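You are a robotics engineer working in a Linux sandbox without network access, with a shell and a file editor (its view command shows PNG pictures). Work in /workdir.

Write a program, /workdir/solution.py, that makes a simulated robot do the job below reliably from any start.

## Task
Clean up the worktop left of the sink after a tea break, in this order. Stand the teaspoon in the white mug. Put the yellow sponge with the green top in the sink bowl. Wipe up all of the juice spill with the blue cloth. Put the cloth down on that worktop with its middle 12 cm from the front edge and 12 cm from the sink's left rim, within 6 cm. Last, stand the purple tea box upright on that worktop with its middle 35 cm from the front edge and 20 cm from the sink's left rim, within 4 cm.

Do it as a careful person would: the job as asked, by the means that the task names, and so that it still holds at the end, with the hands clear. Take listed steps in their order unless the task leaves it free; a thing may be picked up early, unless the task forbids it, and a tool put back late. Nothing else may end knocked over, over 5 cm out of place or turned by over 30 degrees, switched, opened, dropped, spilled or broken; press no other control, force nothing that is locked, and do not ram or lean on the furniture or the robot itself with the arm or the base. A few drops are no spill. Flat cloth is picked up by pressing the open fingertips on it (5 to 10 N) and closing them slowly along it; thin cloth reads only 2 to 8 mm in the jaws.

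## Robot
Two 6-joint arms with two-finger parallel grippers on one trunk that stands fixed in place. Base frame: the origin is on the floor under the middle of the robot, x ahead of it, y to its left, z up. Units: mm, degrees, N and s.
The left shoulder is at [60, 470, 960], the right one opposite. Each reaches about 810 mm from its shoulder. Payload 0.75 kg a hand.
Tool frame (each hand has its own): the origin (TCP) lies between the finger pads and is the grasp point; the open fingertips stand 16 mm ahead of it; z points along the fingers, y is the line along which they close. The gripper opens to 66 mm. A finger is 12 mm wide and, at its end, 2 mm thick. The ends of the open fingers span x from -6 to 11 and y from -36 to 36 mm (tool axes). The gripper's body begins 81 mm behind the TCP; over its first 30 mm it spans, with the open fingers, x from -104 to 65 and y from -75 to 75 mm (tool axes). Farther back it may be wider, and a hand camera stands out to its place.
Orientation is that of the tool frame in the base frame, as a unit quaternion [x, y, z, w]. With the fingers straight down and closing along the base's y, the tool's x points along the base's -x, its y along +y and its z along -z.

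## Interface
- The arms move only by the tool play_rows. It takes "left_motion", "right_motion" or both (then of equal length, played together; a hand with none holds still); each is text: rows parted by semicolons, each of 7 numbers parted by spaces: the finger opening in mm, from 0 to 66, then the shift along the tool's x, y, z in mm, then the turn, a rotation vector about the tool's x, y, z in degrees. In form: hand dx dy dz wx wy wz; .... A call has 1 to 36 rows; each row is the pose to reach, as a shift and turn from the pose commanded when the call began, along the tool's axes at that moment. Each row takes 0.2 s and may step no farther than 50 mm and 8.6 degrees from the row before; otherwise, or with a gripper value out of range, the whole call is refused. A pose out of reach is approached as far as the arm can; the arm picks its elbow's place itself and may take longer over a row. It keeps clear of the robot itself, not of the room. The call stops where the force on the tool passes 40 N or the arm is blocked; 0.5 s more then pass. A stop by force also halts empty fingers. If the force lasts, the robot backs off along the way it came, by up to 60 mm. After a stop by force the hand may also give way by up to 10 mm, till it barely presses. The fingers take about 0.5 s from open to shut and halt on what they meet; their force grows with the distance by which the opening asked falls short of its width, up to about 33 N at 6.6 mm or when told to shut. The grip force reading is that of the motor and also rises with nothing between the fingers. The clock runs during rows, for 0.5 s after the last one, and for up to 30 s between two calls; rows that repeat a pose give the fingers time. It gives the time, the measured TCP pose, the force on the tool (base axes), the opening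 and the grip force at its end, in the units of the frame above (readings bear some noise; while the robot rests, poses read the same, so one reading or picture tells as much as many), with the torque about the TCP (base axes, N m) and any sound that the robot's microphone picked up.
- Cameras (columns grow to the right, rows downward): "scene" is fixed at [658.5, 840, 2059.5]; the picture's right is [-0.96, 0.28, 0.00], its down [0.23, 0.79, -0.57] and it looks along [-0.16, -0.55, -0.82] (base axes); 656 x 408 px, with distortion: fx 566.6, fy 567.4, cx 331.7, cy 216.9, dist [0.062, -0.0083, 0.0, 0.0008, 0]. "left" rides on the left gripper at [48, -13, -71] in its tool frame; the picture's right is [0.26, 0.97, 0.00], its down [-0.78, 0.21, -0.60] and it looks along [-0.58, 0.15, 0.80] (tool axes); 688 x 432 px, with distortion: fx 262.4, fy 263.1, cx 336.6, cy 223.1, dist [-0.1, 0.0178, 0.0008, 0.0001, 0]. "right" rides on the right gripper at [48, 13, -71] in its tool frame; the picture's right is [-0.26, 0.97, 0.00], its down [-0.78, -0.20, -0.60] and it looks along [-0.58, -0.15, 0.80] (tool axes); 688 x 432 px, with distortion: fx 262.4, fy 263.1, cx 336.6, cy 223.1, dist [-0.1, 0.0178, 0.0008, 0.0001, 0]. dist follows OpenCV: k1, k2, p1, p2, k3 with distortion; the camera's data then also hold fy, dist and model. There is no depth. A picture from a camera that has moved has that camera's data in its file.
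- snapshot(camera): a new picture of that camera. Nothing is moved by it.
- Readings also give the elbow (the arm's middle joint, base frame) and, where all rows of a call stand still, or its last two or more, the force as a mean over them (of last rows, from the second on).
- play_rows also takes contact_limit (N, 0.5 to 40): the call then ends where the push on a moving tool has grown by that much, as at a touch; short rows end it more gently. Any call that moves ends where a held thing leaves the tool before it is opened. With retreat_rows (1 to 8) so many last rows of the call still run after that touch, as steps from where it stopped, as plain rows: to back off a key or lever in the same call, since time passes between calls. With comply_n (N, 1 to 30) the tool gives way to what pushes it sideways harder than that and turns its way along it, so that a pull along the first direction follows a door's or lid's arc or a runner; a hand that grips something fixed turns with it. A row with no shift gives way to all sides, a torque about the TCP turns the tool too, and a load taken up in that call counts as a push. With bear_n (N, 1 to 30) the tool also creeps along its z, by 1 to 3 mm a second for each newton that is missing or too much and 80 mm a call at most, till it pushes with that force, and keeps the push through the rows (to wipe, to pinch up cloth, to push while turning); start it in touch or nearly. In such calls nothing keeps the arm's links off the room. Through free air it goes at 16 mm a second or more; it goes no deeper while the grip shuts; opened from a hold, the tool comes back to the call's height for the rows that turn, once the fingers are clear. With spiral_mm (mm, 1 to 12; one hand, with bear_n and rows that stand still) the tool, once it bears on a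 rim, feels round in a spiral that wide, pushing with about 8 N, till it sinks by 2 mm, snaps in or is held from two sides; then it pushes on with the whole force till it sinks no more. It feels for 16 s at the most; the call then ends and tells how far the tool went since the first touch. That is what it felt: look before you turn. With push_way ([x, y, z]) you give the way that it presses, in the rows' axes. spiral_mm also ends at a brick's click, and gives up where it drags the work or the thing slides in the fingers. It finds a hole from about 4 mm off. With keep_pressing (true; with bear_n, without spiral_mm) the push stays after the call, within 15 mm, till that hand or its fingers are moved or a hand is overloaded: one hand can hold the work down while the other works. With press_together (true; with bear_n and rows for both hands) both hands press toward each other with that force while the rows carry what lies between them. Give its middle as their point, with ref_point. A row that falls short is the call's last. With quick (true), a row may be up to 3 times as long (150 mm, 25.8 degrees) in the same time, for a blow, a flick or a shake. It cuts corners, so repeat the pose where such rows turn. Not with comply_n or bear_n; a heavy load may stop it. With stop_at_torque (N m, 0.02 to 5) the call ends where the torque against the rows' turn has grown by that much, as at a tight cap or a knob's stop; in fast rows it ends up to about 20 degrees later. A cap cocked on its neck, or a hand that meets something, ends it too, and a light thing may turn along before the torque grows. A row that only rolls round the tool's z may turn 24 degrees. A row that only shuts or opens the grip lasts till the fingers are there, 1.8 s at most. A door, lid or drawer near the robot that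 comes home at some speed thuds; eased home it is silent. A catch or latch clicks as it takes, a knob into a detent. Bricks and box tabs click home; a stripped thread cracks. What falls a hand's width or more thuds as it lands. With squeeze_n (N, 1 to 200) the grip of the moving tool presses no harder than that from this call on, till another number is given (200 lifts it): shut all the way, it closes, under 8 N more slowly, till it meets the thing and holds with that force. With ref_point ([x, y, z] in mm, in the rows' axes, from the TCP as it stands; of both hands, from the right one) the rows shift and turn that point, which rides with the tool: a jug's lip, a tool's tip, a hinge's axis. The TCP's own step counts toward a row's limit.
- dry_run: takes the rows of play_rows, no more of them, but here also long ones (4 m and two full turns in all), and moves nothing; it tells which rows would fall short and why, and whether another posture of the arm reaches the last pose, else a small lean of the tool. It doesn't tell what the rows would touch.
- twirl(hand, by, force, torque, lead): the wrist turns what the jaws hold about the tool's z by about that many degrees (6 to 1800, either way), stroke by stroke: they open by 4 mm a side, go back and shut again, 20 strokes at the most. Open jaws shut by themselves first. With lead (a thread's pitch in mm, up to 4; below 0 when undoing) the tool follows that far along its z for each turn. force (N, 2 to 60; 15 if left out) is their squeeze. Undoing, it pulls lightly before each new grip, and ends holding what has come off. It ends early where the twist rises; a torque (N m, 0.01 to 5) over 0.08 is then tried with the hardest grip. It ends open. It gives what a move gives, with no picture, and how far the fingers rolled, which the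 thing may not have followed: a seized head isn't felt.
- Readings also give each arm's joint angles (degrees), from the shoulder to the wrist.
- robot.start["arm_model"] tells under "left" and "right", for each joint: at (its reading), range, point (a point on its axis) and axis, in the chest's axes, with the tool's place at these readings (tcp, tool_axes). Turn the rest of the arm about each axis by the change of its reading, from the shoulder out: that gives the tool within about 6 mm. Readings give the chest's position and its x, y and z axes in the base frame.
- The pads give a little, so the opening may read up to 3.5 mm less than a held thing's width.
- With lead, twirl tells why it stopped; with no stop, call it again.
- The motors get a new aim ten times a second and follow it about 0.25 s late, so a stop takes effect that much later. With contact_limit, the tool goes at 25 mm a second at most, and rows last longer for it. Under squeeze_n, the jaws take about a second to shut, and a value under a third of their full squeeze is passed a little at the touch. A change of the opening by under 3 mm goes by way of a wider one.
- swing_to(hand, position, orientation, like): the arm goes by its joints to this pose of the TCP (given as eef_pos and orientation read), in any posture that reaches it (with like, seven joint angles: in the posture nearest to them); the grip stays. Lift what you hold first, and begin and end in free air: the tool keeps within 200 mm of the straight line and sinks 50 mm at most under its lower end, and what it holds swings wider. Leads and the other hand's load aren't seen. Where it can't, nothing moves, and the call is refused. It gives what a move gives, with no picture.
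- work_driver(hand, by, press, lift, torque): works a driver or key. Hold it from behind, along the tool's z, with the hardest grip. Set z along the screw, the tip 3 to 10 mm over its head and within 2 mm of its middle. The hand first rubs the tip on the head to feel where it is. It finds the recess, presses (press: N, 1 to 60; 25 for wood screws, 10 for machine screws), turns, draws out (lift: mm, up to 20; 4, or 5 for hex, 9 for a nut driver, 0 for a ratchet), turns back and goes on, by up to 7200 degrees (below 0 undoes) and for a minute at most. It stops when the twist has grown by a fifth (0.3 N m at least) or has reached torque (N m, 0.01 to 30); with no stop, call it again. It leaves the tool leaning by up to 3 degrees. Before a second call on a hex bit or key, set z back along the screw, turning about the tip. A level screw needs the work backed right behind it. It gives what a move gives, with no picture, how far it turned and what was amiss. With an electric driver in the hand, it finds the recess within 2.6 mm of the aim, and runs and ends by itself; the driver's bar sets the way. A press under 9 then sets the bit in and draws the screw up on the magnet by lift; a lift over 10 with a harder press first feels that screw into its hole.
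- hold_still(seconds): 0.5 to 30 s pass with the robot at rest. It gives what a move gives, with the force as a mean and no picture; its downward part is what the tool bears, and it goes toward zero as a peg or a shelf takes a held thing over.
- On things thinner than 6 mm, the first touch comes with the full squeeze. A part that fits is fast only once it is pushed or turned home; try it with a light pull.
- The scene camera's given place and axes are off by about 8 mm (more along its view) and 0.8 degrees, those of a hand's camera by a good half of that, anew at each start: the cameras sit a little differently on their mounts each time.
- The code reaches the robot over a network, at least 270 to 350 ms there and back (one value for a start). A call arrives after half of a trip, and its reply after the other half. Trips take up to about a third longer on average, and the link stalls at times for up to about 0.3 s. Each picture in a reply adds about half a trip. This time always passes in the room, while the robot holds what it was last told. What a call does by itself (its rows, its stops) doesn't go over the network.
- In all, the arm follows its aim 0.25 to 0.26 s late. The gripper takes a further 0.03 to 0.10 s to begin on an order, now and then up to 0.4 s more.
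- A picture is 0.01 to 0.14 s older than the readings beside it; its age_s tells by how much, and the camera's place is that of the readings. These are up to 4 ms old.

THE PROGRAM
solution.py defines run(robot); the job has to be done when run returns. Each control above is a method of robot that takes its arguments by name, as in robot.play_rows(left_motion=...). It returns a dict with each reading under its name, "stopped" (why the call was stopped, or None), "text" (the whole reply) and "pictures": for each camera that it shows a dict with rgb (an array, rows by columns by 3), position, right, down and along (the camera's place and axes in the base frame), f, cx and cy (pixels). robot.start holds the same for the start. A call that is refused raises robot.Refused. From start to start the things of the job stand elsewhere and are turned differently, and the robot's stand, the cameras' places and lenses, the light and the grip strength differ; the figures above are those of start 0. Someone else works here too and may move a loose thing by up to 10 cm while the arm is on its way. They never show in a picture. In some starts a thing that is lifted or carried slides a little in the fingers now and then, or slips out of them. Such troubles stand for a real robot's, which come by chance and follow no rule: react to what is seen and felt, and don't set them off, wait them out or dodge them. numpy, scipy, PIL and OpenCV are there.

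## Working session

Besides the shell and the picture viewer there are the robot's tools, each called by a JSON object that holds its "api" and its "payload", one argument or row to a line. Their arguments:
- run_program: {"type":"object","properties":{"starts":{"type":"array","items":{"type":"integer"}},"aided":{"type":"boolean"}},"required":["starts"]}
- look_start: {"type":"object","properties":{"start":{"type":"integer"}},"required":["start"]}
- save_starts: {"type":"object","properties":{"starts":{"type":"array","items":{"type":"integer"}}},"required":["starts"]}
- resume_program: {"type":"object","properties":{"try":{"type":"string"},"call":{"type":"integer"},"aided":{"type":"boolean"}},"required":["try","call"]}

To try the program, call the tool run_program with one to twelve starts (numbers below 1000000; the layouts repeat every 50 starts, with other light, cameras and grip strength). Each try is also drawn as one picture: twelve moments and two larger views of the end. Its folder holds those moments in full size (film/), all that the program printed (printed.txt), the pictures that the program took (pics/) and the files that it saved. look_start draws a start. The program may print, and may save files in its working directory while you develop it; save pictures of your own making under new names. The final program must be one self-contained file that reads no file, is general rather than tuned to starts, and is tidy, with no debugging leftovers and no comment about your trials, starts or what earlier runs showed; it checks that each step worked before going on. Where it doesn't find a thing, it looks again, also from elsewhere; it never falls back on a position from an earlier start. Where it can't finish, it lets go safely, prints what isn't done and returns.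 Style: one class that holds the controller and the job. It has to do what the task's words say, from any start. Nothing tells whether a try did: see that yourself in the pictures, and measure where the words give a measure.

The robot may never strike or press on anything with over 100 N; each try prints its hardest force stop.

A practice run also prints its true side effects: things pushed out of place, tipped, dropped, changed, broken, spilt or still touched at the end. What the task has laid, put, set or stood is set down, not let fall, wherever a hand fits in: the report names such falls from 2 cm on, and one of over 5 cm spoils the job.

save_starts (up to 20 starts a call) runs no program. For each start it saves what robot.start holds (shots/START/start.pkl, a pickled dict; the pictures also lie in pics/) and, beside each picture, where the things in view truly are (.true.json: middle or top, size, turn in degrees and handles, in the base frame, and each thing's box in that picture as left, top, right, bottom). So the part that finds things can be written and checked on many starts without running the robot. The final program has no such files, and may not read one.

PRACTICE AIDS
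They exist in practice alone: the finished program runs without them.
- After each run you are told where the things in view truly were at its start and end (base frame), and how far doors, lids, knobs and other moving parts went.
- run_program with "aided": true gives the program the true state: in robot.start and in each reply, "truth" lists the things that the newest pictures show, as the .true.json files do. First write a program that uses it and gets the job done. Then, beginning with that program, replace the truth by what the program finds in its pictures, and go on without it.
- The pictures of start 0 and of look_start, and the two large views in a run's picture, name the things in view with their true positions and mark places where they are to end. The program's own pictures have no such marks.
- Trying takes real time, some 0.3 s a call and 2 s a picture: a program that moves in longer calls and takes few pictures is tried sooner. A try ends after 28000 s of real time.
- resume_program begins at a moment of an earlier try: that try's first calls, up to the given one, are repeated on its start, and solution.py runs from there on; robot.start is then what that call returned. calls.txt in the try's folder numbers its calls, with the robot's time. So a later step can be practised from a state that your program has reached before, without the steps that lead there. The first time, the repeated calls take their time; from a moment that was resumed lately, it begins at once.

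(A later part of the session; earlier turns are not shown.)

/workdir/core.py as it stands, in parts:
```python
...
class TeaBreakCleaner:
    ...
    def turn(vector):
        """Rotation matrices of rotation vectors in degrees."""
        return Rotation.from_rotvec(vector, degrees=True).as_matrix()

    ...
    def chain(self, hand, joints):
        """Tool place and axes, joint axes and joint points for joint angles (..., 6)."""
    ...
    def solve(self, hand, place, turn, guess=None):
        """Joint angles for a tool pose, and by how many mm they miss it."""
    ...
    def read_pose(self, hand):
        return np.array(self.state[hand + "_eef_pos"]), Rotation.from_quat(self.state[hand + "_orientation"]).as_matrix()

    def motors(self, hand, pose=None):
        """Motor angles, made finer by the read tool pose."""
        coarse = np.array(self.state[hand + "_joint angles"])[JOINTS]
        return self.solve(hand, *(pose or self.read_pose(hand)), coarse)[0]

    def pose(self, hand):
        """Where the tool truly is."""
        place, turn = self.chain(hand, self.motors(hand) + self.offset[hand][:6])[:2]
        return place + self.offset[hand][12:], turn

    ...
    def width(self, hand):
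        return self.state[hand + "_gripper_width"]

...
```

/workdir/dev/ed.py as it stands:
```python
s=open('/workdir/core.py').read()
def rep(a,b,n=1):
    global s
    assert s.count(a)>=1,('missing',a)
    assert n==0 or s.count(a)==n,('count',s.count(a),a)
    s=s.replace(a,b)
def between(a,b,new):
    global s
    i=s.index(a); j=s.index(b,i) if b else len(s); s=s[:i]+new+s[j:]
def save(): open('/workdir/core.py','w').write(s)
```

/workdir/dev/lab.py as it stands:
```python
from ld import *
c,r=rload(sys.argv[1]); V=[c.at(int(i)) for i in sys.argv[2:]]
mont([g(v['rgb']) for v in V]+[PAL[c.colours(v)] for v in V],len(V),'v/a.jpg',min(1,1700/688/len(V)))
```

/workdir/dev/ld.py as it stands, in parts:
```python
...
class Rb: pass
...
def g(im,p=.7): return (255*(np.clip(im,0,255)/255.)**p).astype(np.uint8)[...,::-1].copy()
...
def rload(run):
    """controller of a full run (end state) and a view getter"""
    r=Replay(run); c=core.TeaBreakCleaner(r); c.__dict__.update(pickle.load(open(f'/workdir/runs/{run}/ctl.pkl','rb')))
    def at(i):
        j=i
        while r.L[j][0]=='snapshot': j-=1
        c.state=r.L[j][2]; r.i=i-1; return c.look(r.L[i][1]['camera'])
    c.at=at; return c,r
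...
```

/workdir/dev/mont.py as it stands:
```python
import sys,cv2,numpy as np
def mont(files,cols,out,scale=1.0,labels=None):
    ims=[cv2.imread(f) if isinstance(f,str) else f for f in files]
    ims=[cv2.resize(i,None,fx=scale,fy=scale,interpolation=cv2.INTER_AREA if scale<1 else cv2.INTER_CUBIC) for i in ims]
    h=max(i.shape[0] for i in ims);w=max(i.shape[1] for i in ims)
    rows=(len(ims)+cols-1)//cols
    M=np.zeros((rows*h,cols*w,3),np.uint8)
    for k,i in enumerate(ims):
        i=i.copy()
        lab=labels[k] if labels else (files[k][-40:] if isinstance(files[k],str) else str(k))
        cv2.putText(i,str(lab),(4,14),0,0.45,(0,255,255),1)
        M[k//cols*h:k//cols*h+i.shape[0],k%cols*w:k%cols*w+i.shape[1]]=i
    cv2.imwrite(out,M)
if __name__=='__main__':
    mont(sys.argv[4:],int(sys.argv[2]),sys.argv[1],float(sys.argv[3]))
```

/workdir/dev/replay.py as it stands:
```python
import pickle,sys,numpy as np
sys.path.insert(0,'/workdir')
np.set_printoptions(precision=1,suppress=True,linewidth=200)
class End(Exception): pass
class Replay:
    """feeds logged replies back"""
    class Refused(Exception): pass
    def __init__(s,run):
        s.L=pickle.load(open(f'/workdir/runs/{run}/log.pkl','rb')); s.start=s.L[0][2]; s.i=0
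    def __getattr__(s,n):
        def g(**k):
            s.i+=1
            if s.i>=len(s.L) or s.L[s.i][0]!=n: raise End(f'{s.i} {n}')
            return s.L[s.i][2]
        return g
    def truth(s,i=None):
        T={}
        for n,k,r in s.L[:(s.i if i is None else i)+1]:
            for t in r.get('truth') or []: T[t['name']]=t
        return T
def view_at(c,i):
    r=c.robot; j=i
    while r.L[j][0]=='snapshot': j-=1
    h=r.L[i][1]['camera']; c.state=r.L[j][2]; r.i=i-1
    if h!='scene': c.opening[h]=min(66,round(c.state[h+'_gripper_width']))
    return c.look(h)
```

{"api": "run_program", "payload": {
  "starts": [1,2,3,4,5,6],
  "aided": true
}}

```text
start 1: the program ran to its end; ended at 304 s after 146 calls; force stops 0; side effects: none; picture: runs/014_start1/film.png
truly, at the start (base frame, mm): teaspoon middle [491.0, 179.0, 857.0], turned -6.0 degrees; mug white top [588.0, 416.0, 857.0], turned -108.0 degrees; sponge middle [389.0, 38.0, 866.0]; sink bowl top [626.0, -267.0, 712.0], turned -90.0 degrees; blue cloth middle [344.0, -153.0, 856.0], its own corners [[295.0, -40.0, 851.0], [297.0, -58.0, 860.0], [311.0, -43.0, 857.0], [309.0, -48.0, 855.0]], 27% lying open; left worktop top [638.0, 580.0, 850.0], turned -90.0 degrees; tea box middle [321.0, 216.0, 889.0], turned 89.0 degrees; mug middle [583.0, 399.0, 897.0], turned -108.0 degrees
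truly, at the end (base frame, mm): teaspoon middle [607.0, 415.0, 919.0], turned 171.0 degrees; mug white top [588.0, 416.0, 857.0], turned -108.0 degrees; sponge middle [547.0, -203.0, 742.0]; sink bowl top [626.0, -267.0, 712.0], turned -90.0 degrees; blue cloth middle [415.0, 69.0, 867.0], its own corners [[369.0, -29.0, 867.0], [340.0, 3.0, 887.0], [326.0, 3.0, 880.0], [333.0, 5.0, 879.0]], 22% lying open; left worktop top [638.0, 580.0, 850.0], turned -90.0 degrees; tea box middle [628.0, 153.0, 889.0], turned -30.0 degrees; mug middle [583.0, 399.0, 897.0], turned -108.0 degrees
truly, parts that move: tap spout turns from 0 (shut) to 100 (open) degrees: 0 at the start, 0 to 0 on the way, 0 at the end; tap lever turns from 0 (shut) to 24 (open) degrees: -0 at the start, -0 to -0 on the way, -0 at the end
The job is done.

start 2: the program ran to its end; ended at 533 s after 275 calls; force stops 2, the hardest at 40 N; side effects: none; picture: runs/014_start2/film.png
truly, at the start (base frame, mm): teaspoon middle [544.0, 225.0, 857.0], turned 60.0 degrees; mug white top [685.0, 361.0, 857.0], turned 76.0 degrees; sponge middle [421.0, 62.0, 866.0]; sink bowl top [675.0, -267.0, 712.0], turned -90.0 degrees; blue cloth middle [394.0, -153.0, 856.0], its own corners [[345.0, -40.0, 851.0], [347.0, -58.0, 860.0], [361.0, -43.0, 857.0], [359.0, -48.0, 855.0]], 27% lying open; left worktop top [688.0, 580.0, 850.0], turned -90.0 degrees; tea box middle [423.0, 228.0, 889.0], turned 95.0 degrees; mug middle [689.0, 378.0, 897.0], turned 76.0 degrees
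truly, at the end (base frame, mm): mug white top [685.0, 361.0, 857.0], turned 76.0 degrees; sponge middle [605.0, -208.0, 726.0]; sink bowl top [675.0, -267.0, 712.0], turned -90.0 degrees; blue cloth middle [460.0, 64.0, 862.0], its own corners [[342.0, 58.0, 851.0], [363.0, 51.0, 862.0], [350.0, 67.0, 863.0], [354.0, 65.0, 860.0]], 22% lying open; left worktop top [688.0, 580.0, 850.0], turned -90.0 degrees; tea box middle [494.0, 215.0, 889.0], turned 149.0 degrees
truly, parts that move: tap lever turns from 0 (shut) to 24 (open) degrees: -0 at the start, -0 to -0 on the way, -0 at the end; tap spout turns from 0 (shut) to 100 (open) degrees: 0 at the start, 0 to 0 on the way, 0 at the end; soap pump slides from 0 (shut) to 14 (open) mm: -0 at the start, -0 to -0 on the way, -0 at the end
stand the teaspoon in the mug: the fingers have missed the spoon
stand the tea box at its place: the left arm was stopped: stopped in row 4 (left hand): the force on the tool passed its limit at 40 N (the readings are from after the stop); the commanded pose is now the measured one
stand the tea box at its place: the left arm was stopped: stopped in row 4 (left hand): the force on the tool passed its limit at 40 N (the readings are from after the stop); the commanded pose is now the measured one
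Not done: stand the tea box at its place

start 3: the program ran to its end; ended at 595 s after 313 calls; force stops 7, the hardest at 40 N; side effects: tea box is still touched; picture: runs/014_start3/film.png
truly, at the start (base frame, mm): teaspoon middle [487.0, 178.0, 857.0], turned 80.0 degrees; mug white top [594.0, 303.0, 857.0], turned 13.0 degrees; sponge middle [391.0, 80.0, 866.0]; sink bowl top [675.0, -267.0, 712.0], turned -90.0 degrees; blue cloth middle [394.0, -153.0, 856.0], its own corners [[345.0, -40.0, 851.0], [347.0, -58.0, 860.0], [361.0, -43.0, 857.0], [359.0, -48.0, 855.0]], 27% lying open; left worktop top [688.0, 580.0, 850.0], turned -90.0 degrees; tea box middle [371.0, 229.0, 889.0], turned -93.0 degrees; mug middle [611.0, 307.0, 897.0], turned 13.0 degrees
truly, at the end (base frame, mm): teaspoon middle [613.0, 298.0, 920.0], turned 159.0 degrees; mug white top [594.0, 303.0, 857.0], turned 13.0 degrees; sponge middle [392.0, 80.0, 866.0]; sink bowl top [675.0, -267.0, 712.0], turned -90.0 degrees; blue cloth middle [485.0, 61.0, 865.0], its own corners [[412.0, 157.0, 879.0], [443.0, 144.0, 901.0], [441.0, 157.0, 893.0], [434.0, 151.0, 890.0]], 22% lying open; left worktop top [688.0, 580.0, 850.0], turned -90.0 degrees; tea box middle [648.0, 150.0, 919.0], turned 153.0 degrees; mug middle [611.0, 307.0, 897.0], turned 13.0 degrees; tissue middle [942.0, 121.0, 955.0], its own corners [[916.0, 189.0, 929.0], [945.0, 83.0, 927.0], [934.0, 66.0, 1025.0], [955.0, 186.0, 972.0]], 24% lying open; tissue box lid middle [942.0, 118.0, 954.0], turned -91.0 degrees; tissue box middle [942.0, 118.0, 903.0], turned -91.0 degrees
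truly, parts that move: tap spout turns from 0 (shut) to 100 (open) degrees: 0 at the start, 0 to 0 on the way, 0 at the end
stand the teaspoon in the mug: the left arm was stopped: stopped in row 7 (left hand): the held thing left the tool; the commanded pose is now the measured one
put the sponge in the sink: the right arm was stopped: stopped in row 3 (right hand): the force on the tool passed its limit at 40 N (the readings are from after the stop); the commanded pose is now the measured one
while clearing the hands: the right arm was stopped: stopped in row 4 (right hand): the force on the tool passed its limit at 40 N (the readings are from after the stop); the commanded pose is now the measured one
put the sponge in the sink: the right arm was stopped: stopped in row 3 (right hand): the force on the tool passed its limit at 40 N (the readings are from after the stop); the commanded pose is now the measured one
stand the tea box at its place: the left arm was stopped: stopped in row 5 (left hand): the force on the tool passed its limit at 40 N (the readings are from after the stop); the commanded pose is now the measured one
stand the tea box at its place: the left arm was stopped: stopped in row 5 (left hand): the force on the tool passed its limit at 40 N (the readings are from after the stop); the commanded pose is now the measured one
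while clearing the hands: the left arm was stopped: stopped in row 4 (left hand): the force on the tool passed its limit at 40 N (the readings are from after the stop); the commanded pose is now the measured one
CRASH y", line 254, in play
    raise Mishap(f"the {hand} arm was stopped: {self.state['stopped']}")
<run_path>.Mishap: the left arm was stopped: stopped in row 4 (left hand): the force on the tool passed its limit at 40 N (the readings are from after the stop); the commanded pose is now the measured one

start 4: the program ran to its end; ended at 302 s after 145 calls; force stops 0; side effects: sponge on the floor; sponge was dropped, not set down; sponge was let fall 98 cm into its place; picture: runs/014_start4/film.png
truly, at the start (base frame, mm): teaspoon middle [490.0, 187.0, 857.0], turned 6.0 degrees; mug white top [534.0, 318.0, 857.0], turned -65.0 degrees; sponge middle [382.0, 2.0, 866.0]; sink bowl top [626.0, -317.0, 712.0], turned -90.0 degrees; blue cloth middle [344.0, -203.0, 856.0], its own corners [[295.0, -90.0, 851.0], [297.0, -108.0, 860.0], [311.0, -93.0, 857.0], [309.0, -98.0, 855.0]], 27% lying open; tea box middle [327.0, 175.0, 889.0], turned -68.0 degrees; sink plug middle [590.0, 830.0, 873.0], turned -90.0 degrees; dish brush middle [595.0, 1015.0, 870.0], turned -85.0 degrees
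truly, at the end (base frame, mm): teaspoon middle [553.0, 312.0, 920.0], turned 164.0 degrees; mug white top [534.0, 318.0, 857.0], turned -65.0 degrees; sponge middle [209.0, -553.0, 19.0]; sink bowl top [626.0, -317.0, 712.0], turned -90.0 degrees; blue cloth middle [411.0, 29.0, 866.0], its own corners [[384.0, -74.0, 857.0], [358.0, -54.0, 886.0], [346.0, -57.0, 880.0], [359.0, -57.0, 879.0]], 21% lying open; tea box middle [636.0, 103.0, 889.0], turned -34.0 degrees; mug middle [542.0, 302.0, 897.0], turned -65.0 degrees
truly, parts that move: tap lever turns from 0 (shut) to 24 (open) degrees: -0 at the start, -0 to -0 on the way, -0 at the end; left sink cupboard door turns from 0 (shut) to 105 (open) degrees: 0 at the start, 0 to 0 on the way, 0 at the end; tap spout turns from 0 (shut) to 100 (open) degrees: 0 at the start, 0 to 0 on the way, 0 at the end
The job is done.

start 5: the program ran to its end; ended at 294 s after 141 calls; force stops 0; side effects: sponge was dropped, not set down; sponge was let fall 22 cm into its place; picture: runs/014_start5/film.png
truly, at the start (base frame, mm): teaspoon middle [498.0, 224.0, 857.0], turned 158.0 degrees; sponge middle [352.0, -32.0, 866.0]; sink bowl top [625.0, -317.0, 712.0], turned -90.0 degrees; blue cloth middle [344.0, -203.0, 856.0], its own corners [[295.0, -90.0, 851.0], [297.0, -108.0, 860.0], [311.0, -93.0, 857.0], [309.0, -98.0, 855.0]], 27% lying open; left worktop top [638.0, 530.0, 850.0], turned -90.0 degrees; tea box middle [332.0, 153.0, 889.0], turned 111.0 degrees; mug middle [429.0, 351.0, 897.0], turned 88.0 degrees
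truly, at the end (base frame, mm): mug white top [428.0, 333.0, 857.0], turned 88.0 degrees; sponge middle [499.0, -374.0, 727.0]; sink bowl top [625.0, -317.0, 712.0], turned -90.0 degrees; blue cloth middle [417.0, 11.0, 864.0], its own corners [[384.0, -97.0, 851.0], [374.0, -77.0, 872.0], [362.0, -80.0, 864.0], [374.0, -81.0, 866.0]], 22% lying open; left worktop top [638.0, 530.0, 850.0], turned -90.0 degrees; tea box middle [623.0, 106.0, 889.0], turned 147.0 degrees; mug middle [429.0, 351.0, 897.0], turned 88.0 degrees
truly, parts that move: tap lever turns from 0 (shut) to 24 (open) degrees: -0 at the start, -0 to -0 on the way, -0 at the end; tap spout turns from 0 (shut) to 100 (open) degrees: 0 at the start, 0 to 0 on the way, 0 at the end
The job is done.

start 6: the program ran to its end; ended at 576 s after 295 calls; force stops 1, the hardest at 40 N; side effects: sponge was dropped, not set down; sponge was let fall 15 cm into its place; tea box was let fall 2 cm into its place; picture: runs/014_start6/film.png
truly, at the start (base frame, mm): teaspoon middle [514.0, 185.0, 857.0], turned -101.0 degrees; mug white top [483.0, 420.0, 857.0], turned 169.0 degrees; sponge middle [326.0, 87.0, 866.0]; sink bowl top [626.0, -267.0, 712.0], turned -90.0 degrees; blue cloth middle [344.0, -153.0, 856.0], its own corners [[295.0, -40.0, 851.0], [297.0, -58.0, 860.0], [311.0, -43.0, 857.0], [309.0, -48.0, 855.0]], 27% lying open; left worktop top [638.0, 580.0, 850.0], turned -90.0 degrees; tea box middle [319.0, 216.0, 889.0], turned -78.0 degrees; mug middle [465.0, 423.0, 897.0], turned 169.0 degrees
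truly, at the end (base frame, mm): mug white top [483.0, 420.0, 857.0], turned 169.0 degrees; sponge middle [546.0, -194.0, 726.0]; sink bowl top [626.0, -267.0, 712.0], turned -90.0 degrees; blue cloth middle [403.0, 58.0, 865.0], its own corners [[469.0, 154.0, 868.0], [476.0, 130.0, 880.0], [492.0, 128.0, 869.0], [485.0, 126.0, 868.0]], 24% lying open; left worktop top [638.0, 580.0, 850.0], turned -90.0 degrees; tea box middle [323.0, 207.0, 889.0], turned -76.0 degrees; mug middle [465.0, 423.0, 897.0], turned 169.0 degrees
truly, parts that move: tap spout turns from 0 (shut) to 100 (open) degrees: 0 at the start, 0 to 0 on the way, 0 at the end; tap lever turns from 0 (shut) to 24 (open) degrees: -0 at the start, -0 to -0 on the way, -0 at the end; left sink cupboard door turns from 0 (shut) to 105 (open) degrees: 0 at the start, 0 to 0 on the way, 0 at the end
stand the teaspoon in the mug: the left arm was stopped: stopped in row 4 (left hand): the held thing left the tool; the commanded pose is now the measured one
wipe up the juice: the cloth is not to be seen
stand the tea box at its place: the left arm was stopped: stopped in row 7 (left hand): the force on the tool passed its limit at 40 N (the readings are from after the stop); the commanded pose is now the measured one
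stand the tea box at its place: the left arm was stopped: stopped in row 1 (left hand): the held thing left the tool; the commanded pose is now the measured one
while clearing the hands: the tea box has left the fingers
CRASH ops, stops[1:])]), rest=1)
    ~~~~~~~~~^^^^^^^^^^^^^^^^^^^^^^^^^^^^^^^^^^^^^^^^^^^^^^^^^^^^^^^^^^^^^^^^^^^^^^^^^^^^^^^^^^^^^^^^^^^^^^^
  File "solution.py", line 256, in play
    raise Mishap(f"the {self.load[hand]['name']} has left the fingers")
<run_path>.Mishap: the tea box has left the fingers
```

```bash
cd /workdir && cat > dev/tr.py <<'E'
# trace: RUN a b [names]
from ld import *
c,r=rload(sys.argv[1]); a,b=int(sys.argv[2]),int(sys.argv[3]); last={}; h='left'
f=lambda v:' '.join('%.0f'%x for x in v)
for i,(n,k,x) in enumerate(r.L[:b+1]):
    o=''
    for t in x.get('truth') or []:
        if t['name'] not in('teaspoon','sponge','tea box','mug white','blue cloth'): continue
        p=np.r_[t.get('centre',t.get('top')),t.get('yaw',0),t.get('tilt',0)]
        if t['name'] in last and np.abs(p-last[t['name']]).max()>1.5: o+=' | %s %s'%(t['name'],f(p)); last[t['name']]=p
        last.setdefault(t['name'],p)
    if i<a: continue
    if n=='snapshot': print(i,'snap',k['camera'],o) if o else 0; continue
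    if n=='play_rows': h='left' if 'left_motion' in k else 'right'
    c.state=x; p,R=c.pose(h)
    print(i,h[0],k.get(h+'_motion','').count(';')+1,f(p),'ln %.0f'%np.degrees(np.arccos(-R[2,2])),'F',f(x[h+'_ft_force']),'w',x[h+'_gripper_width'],('q '+f(c.motors(h))) if len(sys.argv)>4 else '','STOP' if x['stopped'] else '',o)
E
for s in 4 5; do echo == $s; grep -v "^[0-9]* \(cloth\|wipe\|juice\)" runs/014_start$s/notes.txt | cut -c1-200 | head -12; done; python3 dev/tr.py 014_start4 64 84;  python3 dev/tr.py 014_start5 62 80
```

```text
== 4
40 spoon found [533.8 194.2 850.    7. ] closer [ 0.6 -0.4  0.   0. ] 0.59 0.99 shift [ 0.6 -0.4  0. ]
44 spoon gripped [ 1.1  1.  -1.5] 7.20
47 t 97.10 ["left hand out of reach, approached as far as the arm can: row 26 (row 26: the arm can't take that pose from this posture; short by 10.0 mm and 7.0 degrees)"]
71 sponge found [379.5   5.  850.   56. ] closer [ 0.4 -0.3  0.  -0.5] 1.00 0.99 shift [ 0.4 -0.3  0. ]
73 sponge gripped [-1.7 -0.9 -1.5] 47.20
79 set down sponge 0.00 [ 553.6 -253.1  736.5] [ 553.6 -253.1  736.5] [ 554.5 -250.9  740.5] 39.90
84 t 167.30 ['heard: thud']
85 t 173.00 ['heard: thud']
115 set down cloth 1.80 [394.9  25.2 873.4] [394.9  25.2 873.4] [398.   26.6 878.4] 9.70
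129 tea box found [325.8 173.  850.  113.5] closer [-1.7  2.6  0.  -2. ] 0.66 0.99 shift [-1.7  2.6  0. ]
132 tea box gripped [-0.3  1.5 -1.9] 60.20
140 set down tea box 0.00 [628.9 106.1 920.1] [628.9 106.1 913.1] [630.8 106.9 918.5] 60.20
== 5
39 spoon found [458.3 236.2 850.  158. ] closer [ 2.5 -0.5  0.   0. ] 0.61 0.86 shift [ 2.5 -0.5  0. ]
43 spoon gripped [ 0.5 -2.9  1.7] 7.60
66 sponge found [352.4 -35.6 850.    8.5] closer [-1.1  0.8  0.   0. ] 1.00 0.99 shift [-1.1  0.8  0. ]
68 sponge gripped [0.4 1.7 2.4] 51.50
77 set down sponge 0.00 [ 557.8 -264.   740.4] [ 557.8 -264.   729.9] [ 560.2 -263.1  734.9] 48.70
82 t 160.10 ['heard: thud']
113 set down cloth 1.80 [404.3  16.9 875.3] [404.3  16.9 875.3] [405.8  16.5 880.2] 9.40
127 tea box found [339.2 143.3 850.  111.5] closer [ 0.2 -7.3  0.  -5. ] 0.49 0.99 shift [ 0.2 -7.3  0. ]
130 tea box gripped [ 0.3 -0.4  0.1] 60.30
136 set down tea box 0.00 [636.   92.2 922.1] [636.   92.2 922.1] [638.6  91.1 931.6] 60.10
140 box at [632.9  96.6 850.  149. ] [635.5  92.4 850. ]
64 r 13 370 -7 981 ln 1 F -5 -8 0 w 66.0   
66 r 6 382 8 918 ln 1 F 12 20 4 w 66.0   
67 r 3 379 5 904 ln 1 F -1 -3 3 w 66.0   
68 r 3 382 9 913 ln 0 F -17 -28 -6 w 66.0   
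69 r 3 381 7 907 ln 0 F 20 31 2 w 66.0   
70 r 3 382 8 916 ln 0 F 20 31 3 w 66.0   
72 r 8 380 6 877 ln 0 F 1 1 5 w 66.0   
73 r 5 379 7 874 ln 0 F 8 12 7 w 47.2   
74 r 6 379 8 911 ln 0 F -13 -20 -3 w 42.1    | sponge 380 4 899 0 0
75 r 4 372 -3 937 ln 1 F 2 3 -6 w 41.1    | sponge 374 -7 925 0 0
76 r 22 558 -250 774 ln 1 F 5 2 4 w 39.9    | sponge 558 -254 761 0 0
78 r 4 553 -253 754 ln 0 F 2 0 5 w 40.1    | sponge 553 -257 741 0 0
79 r 5 554 -251 741 ln 1 F -3 -2 5 w 39.9    | sponge 554 -254 727 0 0
80 r 2 554 -251 740 ln 1 F -6 -3 5 w 65.7   
81 r 15 552 -251 921 ln 1 F 1 0 -8 w 65.7    | sponge 556 -262 880 0 0
82 r 7 469 -294 930 ln 20 F 15 9 -1 w 65.7    | sponge 481 -299 891 0 0
84 r 11 271 -421 1130 ln 1 F 2 1 -8 w 65.7    | sponge 239 -519 167 0 0
63 r 4 354 -34 913 ln 0 F 1 3 6 w 65.8   
64 r 3 355 -36 908 ln 0 F 12 21 0 w 65.8   
65 r 3 356 -35 912 ln 0 F -0 -0 -7 w 65.8   
67 r 7 356 -33 880 ln 1 F 1 3 6 w 65.8   
68 r 5 356 -33 878 ln 1 F 5 5 8 w 51.5   
69 r 5 356 -34 912 ln 0 F 4 5 -7 w 50.0    | sponge 352 -31 898 0 0
70 r 3 355 -34 940 ln 0 F 1 2 -8 w 48.5    | sponge 351 -31 925 0 0
71 r 23 559 -263 779 ln 1 F 3 2 5 w 48.5    | sponge 557 -259 766 0 0
73 r 5 558 -264 755 ln 1 F -16 -8 5 w 48.5    | sponge 557 -260 742 0 0
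74 r 4 558 -264 740 ln 1 F -16 -7 6 w 48.5    | sponge 557 -260 727 0 0
75 r 2 559 -264 737 ln 1 F -17 -8 9 w 48.5    | sponge 558 -260 725 0 0
76 r 2 560 -263 736 ln 1 F -14 -6 10 w 48.5   
77 r 2 560 -263 735 ln 1 F -16 -7 11 w 48.7   
78 r 2 560 -263 735 ln 1 F -2 0 0 w 65.8   
79 r 15 559 -264 920 ln 1 F 1 0 -8 w 65.8    | sponge 562 -263 875 0 0
80 r 6 468 -303 926 ln 20 F 14 5 -1 w 65.8    | sponge 481 -301 879 0 0
```

```bash
cd /workdir && cat > dev/t12.py <<'E'
from ld import *
ims=[]
for run in ('013_start0','014_start1','014_start2','014_start4','014_start5','014_start6'):
    c,r=rload(run); i=[int(l.split()[0]) for l in open(f'runs/{run}/notes.txt') if 'set down sponge' in l][0]
    for j in range(i,i+4):
        c.state=r.L[j][2]; p,R=c.pose('right'); t=r.truth(j)['sponge']
        print(run[4:],j,c.width('right'),((t['centre']-p)@R).round(),((np.array(t['corners'])-p)@R).round().astype(int).tolist(),t['top_z'])
    S=[j for j in range(i-8,i+6) if r.L[j][0]=='snapshot'][-2:]
    ims+=[g(c.at(j)['rgb']) for j in S]
mont(ims,4,'v/a.jpg',.6)
E
python3 dev/t12.py
```

```text
start0 81 48.1 [-2. -4.  4.] [[-44, -36, 22], [-45, 26, 23], [38, 27, -15], [40, -34, -14]] 744.0
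start0 82 65.5 [-2. -4.  6.] [[-48, -36, 3], [-45, 25, 27], [44, 27, 8], [40, -33, -15]] 741.0
start0 83 65.9 [ 27. -27. 193.] [[-16, -61, 188], [-18, -1, 214], [70, 9, 199], [72, -51, 172]] 741.0
start0 84 65.9 [-20. -22. 222.] [[-62, -57, 226], [-60, 3, 251], [23, 13, 219], [21, -47, 193]] 741.0
start1 82 26.1 [ 5. -1. -8.] [[-43, -18, -23], [-41, 23, 3], [49, 21, 8], [51, -22, -17]] 775.0
start1 83 66.1 [  8.  14. -10.] [[-37, 0, -33], [-40, 28, 5], [52, 28, 14], [55, 0, -27]] 775.0
start1 84 66.1 [-13.  -3. 186.] [[-58, -18, 162], [-61, 10, 200], [31, 10, 210], [36, -18, 170]] 775.0
start1 85 66.1 [-24.  11. 201.] [[-74, -6, 200], [-61, 26, 234], [26, 26, 203], [14, -5, 167]] 775.0
start2 125 48.2 [-2. -6. 10.] [[-49, -37, 13], [-40, 25, 36], [43, 24, 5], [34, -37, -16]] 742.0
start2 126 66.3 [-5. -8.  5.] [[-43, -37, 33], [-43, 23, 32], [42, 22, 3], [33, -38, -21]] 742.0
start2 127 66.3 [ 60.  -8. 188.] [[22, -38, 214], [21, 21, 214], [106, 23, 185], [99, -38, 162]] 743.0
start2 128 66.3 [-24.  -2. 223.] [[-68, 8, 253], [-30, 51, 238], [31, -12, 216], [-17, -55, 208]] 743.0
start4 79 39.9 [ 2. -3. 14.] [[-40, -36, 26], [-43, 27, 27], [44, 29, 26], [45, -34, 25]] 745.0
start4 80 65.7 [ 2. -4. 14.] [[-42, -35, 3], [-43, 25, 27], [46, 28, 27], [47, -33, 2]] 742.0
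start4 81 65.7 [  0. -12.  41.] [[-45, -42, 43], [-43, 22, 43], [47, 20, 40], [44, -46, 40]] 908.0
start4 82 65.7 [ 5. -9. 40.] [[-37, -40, 55], [-39, 24, 48], [49, 22, 26], [48, -42, 32]] 918.0
start5 77 48.7 [ 1.  4. 10.] [[-44, -26, -2], [-42, 35, 23], [46, 33, 22], [44, -27, 22]] 742.0
start5 78 65.8 [ 0.  3. 10.] [[-45, -26, -2], [-44, 34, 23], [46, 33, 22], [45, -28, -4]] 742.0
start5 79 65.8 [-4. -1. 45.] [[-49, -33, 50], [-47, 32, 44], [42, 29, 41], [40, -35, 47]] 900.0
start5 80 65.8 [ 4. -3. 48.] [[-38, -36, 62], [-39, 29, 59], [47, 29, 34], [48, -36, 39]] 906.0
start6 137 48.9 [-3.  7. 10.] [[-51, -20, 8], [-40, 38, 36], [45, 35, 12], [34, -24, -15]] 742.0
start6 138 64.6 [-3.  7. 10.] [[-51, -20, 8], [-41, 38, 36], [46, 33, 13], [35, -24, -15]] 742.0
start6 139 65.6 [ 4. 11. 47.] [[-41, -17, 63], [-33, 48, 66], [50, 38, 31], [41, -26, 29]] 906.0
start6 140 65.6 [-19.  28. 222.] [[-73, 15, 228], [-44, 72, 244], [34, 40, 216], [6, -17, 201]] 743.0
```

View /workdir/v/a.jpg

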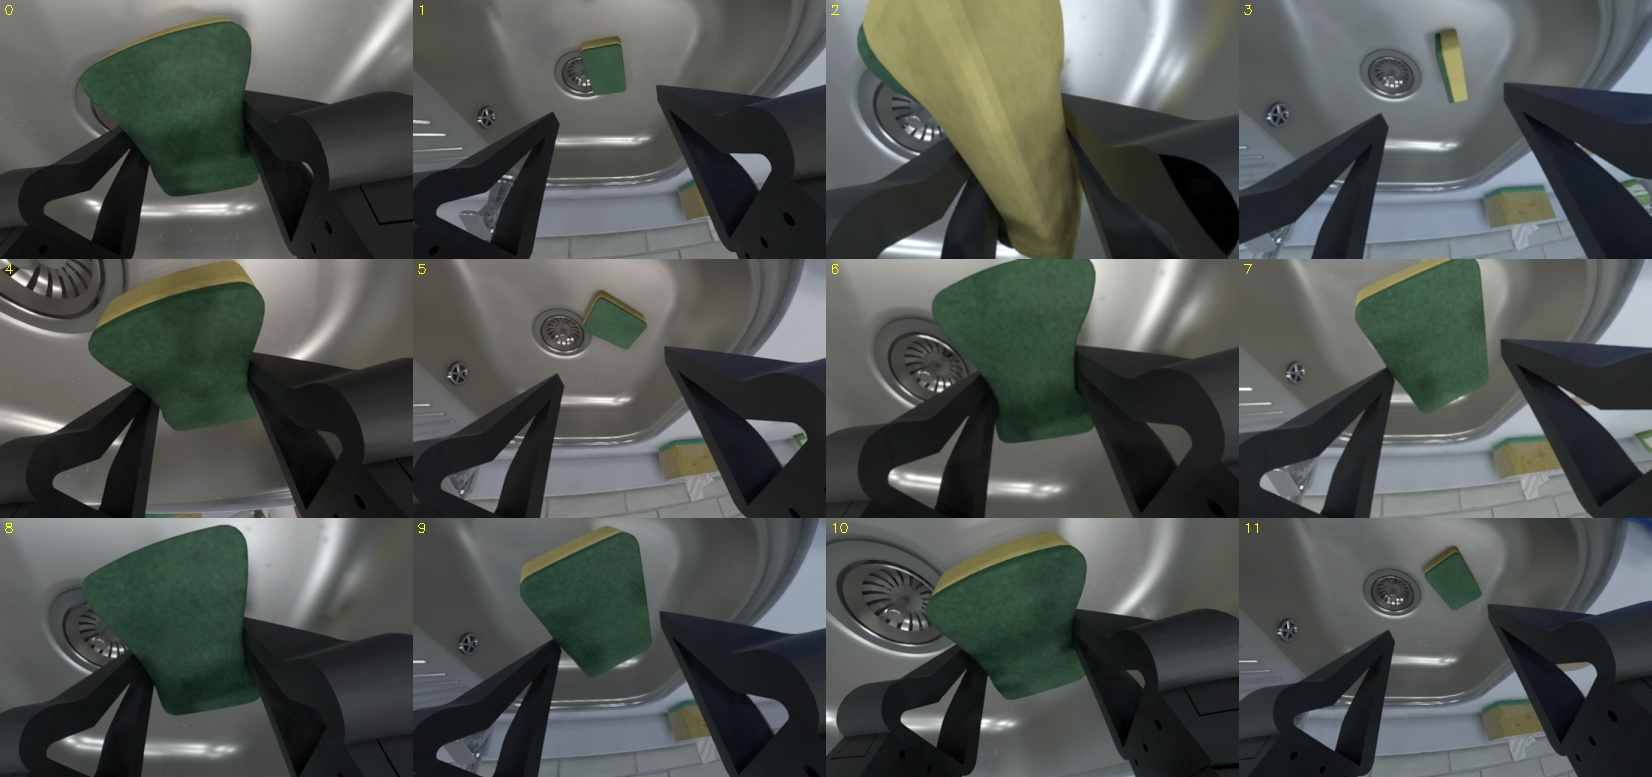

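```bash
cd /workdir
cat > dev/t13.py <<'E'
from ld import *
D=[]
f=lambda v:' '.join('%.0f'%x for x in v)
for run in ['013_start0']+['014_start%d'%i for i in range(1,7)]:
    c,r=rload(run)
    for i,(n,k,x) in enumerate(r.L):
        if n!='play_rows': continue
        h='left' if 'left_motion' in k else 'right'; c.state=x; q=c.motors(h); p,R,ax,pt=c.chain(h,q)
        J=np.c_[np.cross(ax,p-pt)/1000,ax]; F=np.r_[x[h+'_ft_force'],x[h+'_torque']]
        D.append(np.r_[q,J@F,np.linalg.norm(F[:3]),np.linalg.norm(np.linalg.inv(J)[:3],axis=0)])
        if x['stopped']: print(run[4:],i,h[0],x['stopped'][11:17],k[h+'_motion'].count(';')+1,'force' if 'force' in x['stopped'] else 'slip',f(p),'q',f(q),'F',f(F[:3]),x[h+'_gripper_width'])
D=np.array(D); np.save('v/D.npy',D); np.set_printoptions(precision=2)
print('tau pct',np.percentile(np.abs(D[:,6:12]),[50,90,99],axis=0))
for a in range(20,120,8):
    m=(D[:,2]>=a)&(D[:,2]<a+8)
    if m.any(): print(a,m.sum(),np.percentile(D[m,12],[50,90,100]))
E
python3 dev/t13.py
```

```text
start2 196 l row 4  4 force 684 152 937 q 27 56 31 -2 57 4 F 21 -9 4 60.2
start2 261 l row 4  4 force 686 149 936 q 28 57 29 -3 57 5 F 20 -10 4 59.9
start3 48 l row 7  23 slip 482 137 988 q 37 33 55 3 85 -56 F -17 13 -5 0.1
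start3 118 r row 3  3 force 388 85 908 q 59 54 35 2 72 -24 F -17 -29 -5 66.4
start3 122 r row 4  10 force 384 78 920 q 59 52 37 2 73 -23 F -16 -24 -4 66.4
start3 161 r row 3  3 force 389 87 908 q 59 54 35 2 71 -24 F -6 -9 -2 66.4
start3 250 l row 5  5 force 673 139 940 q 28 54 33 3 56 2 F -26 13 -6 60.0
start3 308 l row 5  5 force 673 137 936 q 28 54 35 2 54 3 F -25 13 -4 60.1
start3 310 l row 4  19 force 668 139 961 q 28 55 28 2 62 3 F -28 15 -7 60.1
start3 313 l row 4  21 force 659 144 952 q 28 54 29 2 65 3 F -22 13 -5 60.1
start6 59 l row 4  5 slip 602 259 876 q 19 54 38 5 87 103 F 3 -1 2 0.0
start6 244 l row 7  7 force 323 202 938 q 34 -6 129 39 36 -70 F -1 3 2 65.7
start6 291 l row 1  19 slip 322 203 951 q 34 -6 125 33 42 -65 F 2 -1 5 48.1
tau pct [[0.39 2.33 3.91 0.13 2.18 0.04]
 [1.28 4.98 6.44 0.47 5.1  0.09]
 [3.25 8.39 7.79 1.09 6.74 0.19]]
20 22 [30.87 35.99 38.37]
28 48 [27.12 37.02 39.62]
36 123 [27.15 32.49 37.23]
44 94 [10.6  28.32 37.75]
52 135 [15.03 26.58 30.59]
60 125 [14.74 22.88 25.69]
68 35 [19.97 22.47 24.67]
76 58 [16.86 20.93 25.85]
84 81 [16.85 19.58 22.04]
92 34 [17.04 19.27 20.06]
100 128 [11.37 15.25 19.42]
108 19 [10.11 15.45 16.52]
116 29 [ 9.75 15.87 16.94]
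```

```bash
cd /workdir && cat > dev/t14.py <<'E'
from ld import *
np.set_printoptions(precision=2)
for run in ['013_start0']+['014_start%d'%i for i in range(1,7)]:
    c,r=rload(run); D={'left':[],'right':[]}
    for i,(n,k,x) in enumerate(r.L):
        if n!='play_rows': continue
        h='left' if 'left_motion' in k else 'right'; c.state=x; q=c.motors(h); p,R,ax,pt=c.chain(h,q)
        if p[2]>900: D[h].append(np.cross(ax[:3],pt[4]-pt[:3])/1000@x[h+'_ft_force'])
    print(run,[np.percentile(np.abs(D[h]),[50,97],axis=0).round(1).tolist() for h in D])
E
python3 dev/t14.py; grep -h "spoon" runs/014_start[236]/notes.txt | cut -c1-150 | grep -v "^ "; python3 dev/tr.py 014_start2 38 46 q; python3 dev/tr.py 014_start3 42 50; python3 dev/tr.py 014_start6 40 60;
```

```text
013_start0 [[[0.3, 2.6, 2.1], [0.9, 4.8, 3.1]], [[0.4, 3.0, 1.2], [0.6, 4.6, 2.4]]]
014_start1 [[[0.3, 2.5, 1.8], [0.8, 5.2, 2.8]], [[0.3, 2.5, 0.9], [0.7, 4.3, 2.5]]]
014_start2 [[[0.3, 2.4, 2.0], [0.8, 4.6, 3.1]], [[0.2, 2.0, 1.8], [0.6, 4.3, 2.8]]]
014_start3 [[[0.3, 2.4, 1.5], [0.7, 5.1, 2.7]], [[0.3, 2.2, 1.7], [0.7, 4.4, 2.8]]]
014_start4 [[[0.3, 2.2, 2.0], [0.8, 4.5, 3.2]], [[0.3, 2.5, 1.1], [0.9, 4.4, 2.5]]]
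014_start5 [[[0.3, 2.3, 2.0], [0.8, 5.5, 3.7]], [[0.2, 2.7, 1.7], [0.7, 4.5, 2.4]]]
014_start6 [[[0.3, 2.3, 1.5], [0.7, 4.5, 2.4]], [[0.3, 2.2, 1.5], [0.8, 4.0, 3.0]]]
39 spoon found [561.  265.7 850.   61. ] closer [-1.  -1.7  0.   0. ] 0.69 0.99 shift [-1.  -1.7  0. ]
43 spoon gripped [ 1.1 -1.6  2.5] 0.00
86 spoon found [559.8 266.4 850.   58. ] closer [0.8 1.3 0.  0. ] 0.54 0.99 shift [0.8 1.3 0. ]
90 spoon gripped [1.7 0.1 1.9] 7.30
42 spoon found [488.2 230.4 850.   80. ] closer [ 0.2 -1.6  0.  -0.5] 0.69 0.97 shift [-0.6 -1.4  0. ]
45 spoon gripped [-0.3 -1.   3.2] 7.30
91 spoon found [456.7 200.9 850.  121. ] closer [-1.3 -0.8  0.   1.5] 0.68 0.96 shift [0.8 0.5 0. ]
94 spoon gripped [-1.4 -3.2  0.5] 7.90
39 spoon found [508.1 132.5 850.  259. ] closer [-18.3 -94.2   0.    0. ] 0.00 0.00 shift [-18.3 -94.2   0. ]
55 spoon found [591.7 163.5 850.  262. ] closer [-4.1 -3.9  0.  -2. ] 0.69 0.99 shift [-0.8 -4.5  0. ]
58 spoon gripped [ 2.1  0.5 11.2] 2.20
102 spoon found [593.8 161.8 850.  264. ] closer [-4.6 -1.   0.  -2.5] 0.69 0.99 shift [-0.5 -1.5  0. ]
105 spoon gripped [ 1.  -1.2  5. ] 7.10
38 l 2 516 181 891 ln 14 F 24 -17 0 w 30.1 q 36 54 37 -11 98 -80  
40 l 3 518 179 895 ln 14 F -26 20 -4 w 30.1 q 36 55 35 -11 99 -80  
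41 l 3 516 179 888 ln 14 F -27 20 -4 w 30.1 q 37 55 36 -11 99 -80  
42 l 6 517 178 870 ln 14 F 7 -6 10 w 29.9 q 37 55 39 -11 95 -80  
43 l 2 517 177 869 ln 14 F 15 -10 10 w 0.0 q 37 55 39 -11 94 -79   | teaspoon 544 225 857 60 9
44 l 2 513 179 872 ln 14 F 8 -9 17 w 63.1 q 37 54 40 -11 95 -79   | teaspoon 541 227 857 58 0
45 l 14 485 197 1006 ln 14 F -16 13 -10 w 65.6 q 37 44 33 -12 112 -82  
46 r 2 258 -425 1130 ln 2 F 1 1 0 w 65.8 q 13 -26 102 -0 104 14  
43 l 3 471 138 892 ln 0 F -12 11 -2 w 30.0   
44 l 7 472 137 870 ln 0 F 2 -1 6 w 30.0   
45 l 2 471 136 869 ln 0 F 5 -3 7 w 7.3    | teaspoon 486 178 857 81 3
46 l 5 471 137 899 ln 1 F 0 -0 -8 w 7.3    | teaspoon 485 178 887 80 3
48 l 23 478 147 986 ln 4 F -17 13 -5 w 0.1  STOP  | teaspoon 487 156 857 121 13
49 l 2 477 146 986 ln 4 F -4 5 1 w 65.9   
50 l 4 477 145 1012 ln 4 F -14 11 -5 w 65.9   
40 l 4 527 228 924 ln 10 F 2 -0 -8 w 29.8   
41 l 5 516 183 980 ln 10 F -9 7 -1 w 65.9   
43 l 24 448 235 1031 ln 24 F 16 -9 4 w 65.9   
44 l 3 445 237 1034 ln 25 F 14 -8 4 w 65.9   
46 l 10 436 231 1032 ln 25 F 10 -5 -1 w 65.9   
48 l 11 431 219 1037 ln 25 F -11 9 -5 w 65.9   
50 l 13 582 222 978 ln 11 F 0 -0 4 w 65.9   
52 l 8 602 260 884 ln 10 F -16 4 2 w 30.0   
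53 l 3 605 259 884 ln 10 F 29 -11 -2 w 30.0   
54 l 3 606 259 889 ln 10 F 3 -1 -7 w 30.0   
56 l 3 604 254 891 ln 10 F -12 6 -2 w 30.0   
57 l 7 605 255 874 ln 10 F 3 -1 6 w 30.0   
58 l 2 606 254 876 ln 10 F -12 4 7 w 2.2    | teaspoon 597 216 859 -90 53
59 l 5 606 255 883 ln 10 F 3 -1 2 w 0.0  STOP  | teaspoon 595 215 857 -95 18
60 l 2 606 254 882 ln 10 F 12 -5 3 w 66.0   
```

```bash
cd /workdir && cat > dev/t15.py <<'E'
from ld import *
import matplotlib; matplotlib.use('Agg')
E
python3 -c "import matplotlib" 2>&1; cat > dev/t15.py <<'E'
from ld import *
np.set_printoptions(precision=2)
OUT={}
for run in ['013_start0']+['014_start%d'%i for i in range(1,7)]:
    c,r=rload(run); cmd={}; prev={}; D={'left':[],'right':[]}; way={}
    for h in D: c.state=r.start; cmd[h]=c.read_pose(h); prev[h]=c.motors(h); way[h]=np.zeros(6)
    for i,(n,k,x) in enumerate(r.L):
        if n!='play_rows': continue
        h='left' if 'left_motion' in k else 'right'; c.state=x; q=c.motors(h)
        if x['stopped'] or 'out of reach' in x['text']: break
        rows=np.array([[float(v) for v in t.split()] for t in k[h+'_motion'].split(';')]); p0,R0=cmd[h]
        cmd[h]=(p0+R0@rows[-1,1:4],R0@c.turn(rows[-1,4:])); qc=c.solve(h,*cmd[h],q)[0]
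        p,R,ax,pt=c.chain(h,q); tau=np.cross(ax[:3],pt[4]-pt[:3])/1000@x[h+'_ft_force']
        rr=np.linalg.norm((p-pt[0])[:2]); re=np.linalg.norm((pt[4]-pt[2])[:2]); rw=np.linalg.norm((pt[4]-pt[0])[:2])
        D[h].append(np.r_[qc-q,q-prev[h],tau,rr,re,rw,len(rows),q,i]); prev[h]=q
    OUT[run]={h:np.array(D[h]) for h in D}
pickle.dump(OUT,open('v/dead.pkl','wb'))
ims=[]
for run in OUT:
  for j,xi,x0,x1 in((1,17,150,650),(2,21,20,140),(1,13,-7,7)):
    im=np.full((230,420,3),255,np.uint8)
    for t in range(-4,2): cv2.line(im,(0,int(60-t*40)),(420,int(60-t*40)),(220,220,220))
    for h in('left','right'):
        for d in OUT[run][h]:
            col=(150,150,150) if abs(d[6+j])<.1 else (0,0,255) if d[6+j]>0 else (255,0,0)
            cv2.circle(im,(int((d[xi]-x0)/(x1-x0)*420),int(60-d[j]*40)),3,col,-1 if h=='left' else 1)
    ims.append(im)
mont(ims[:12]+ims[12:18],3,'v/a.jpg')
E
python3 dev/t15.py
```

```text
Traceback (most recent call last):
  File "<string>", line 1, in <module>
    import matplotlib
ModuleNotFoundError: No module named 'matplotlib'
```

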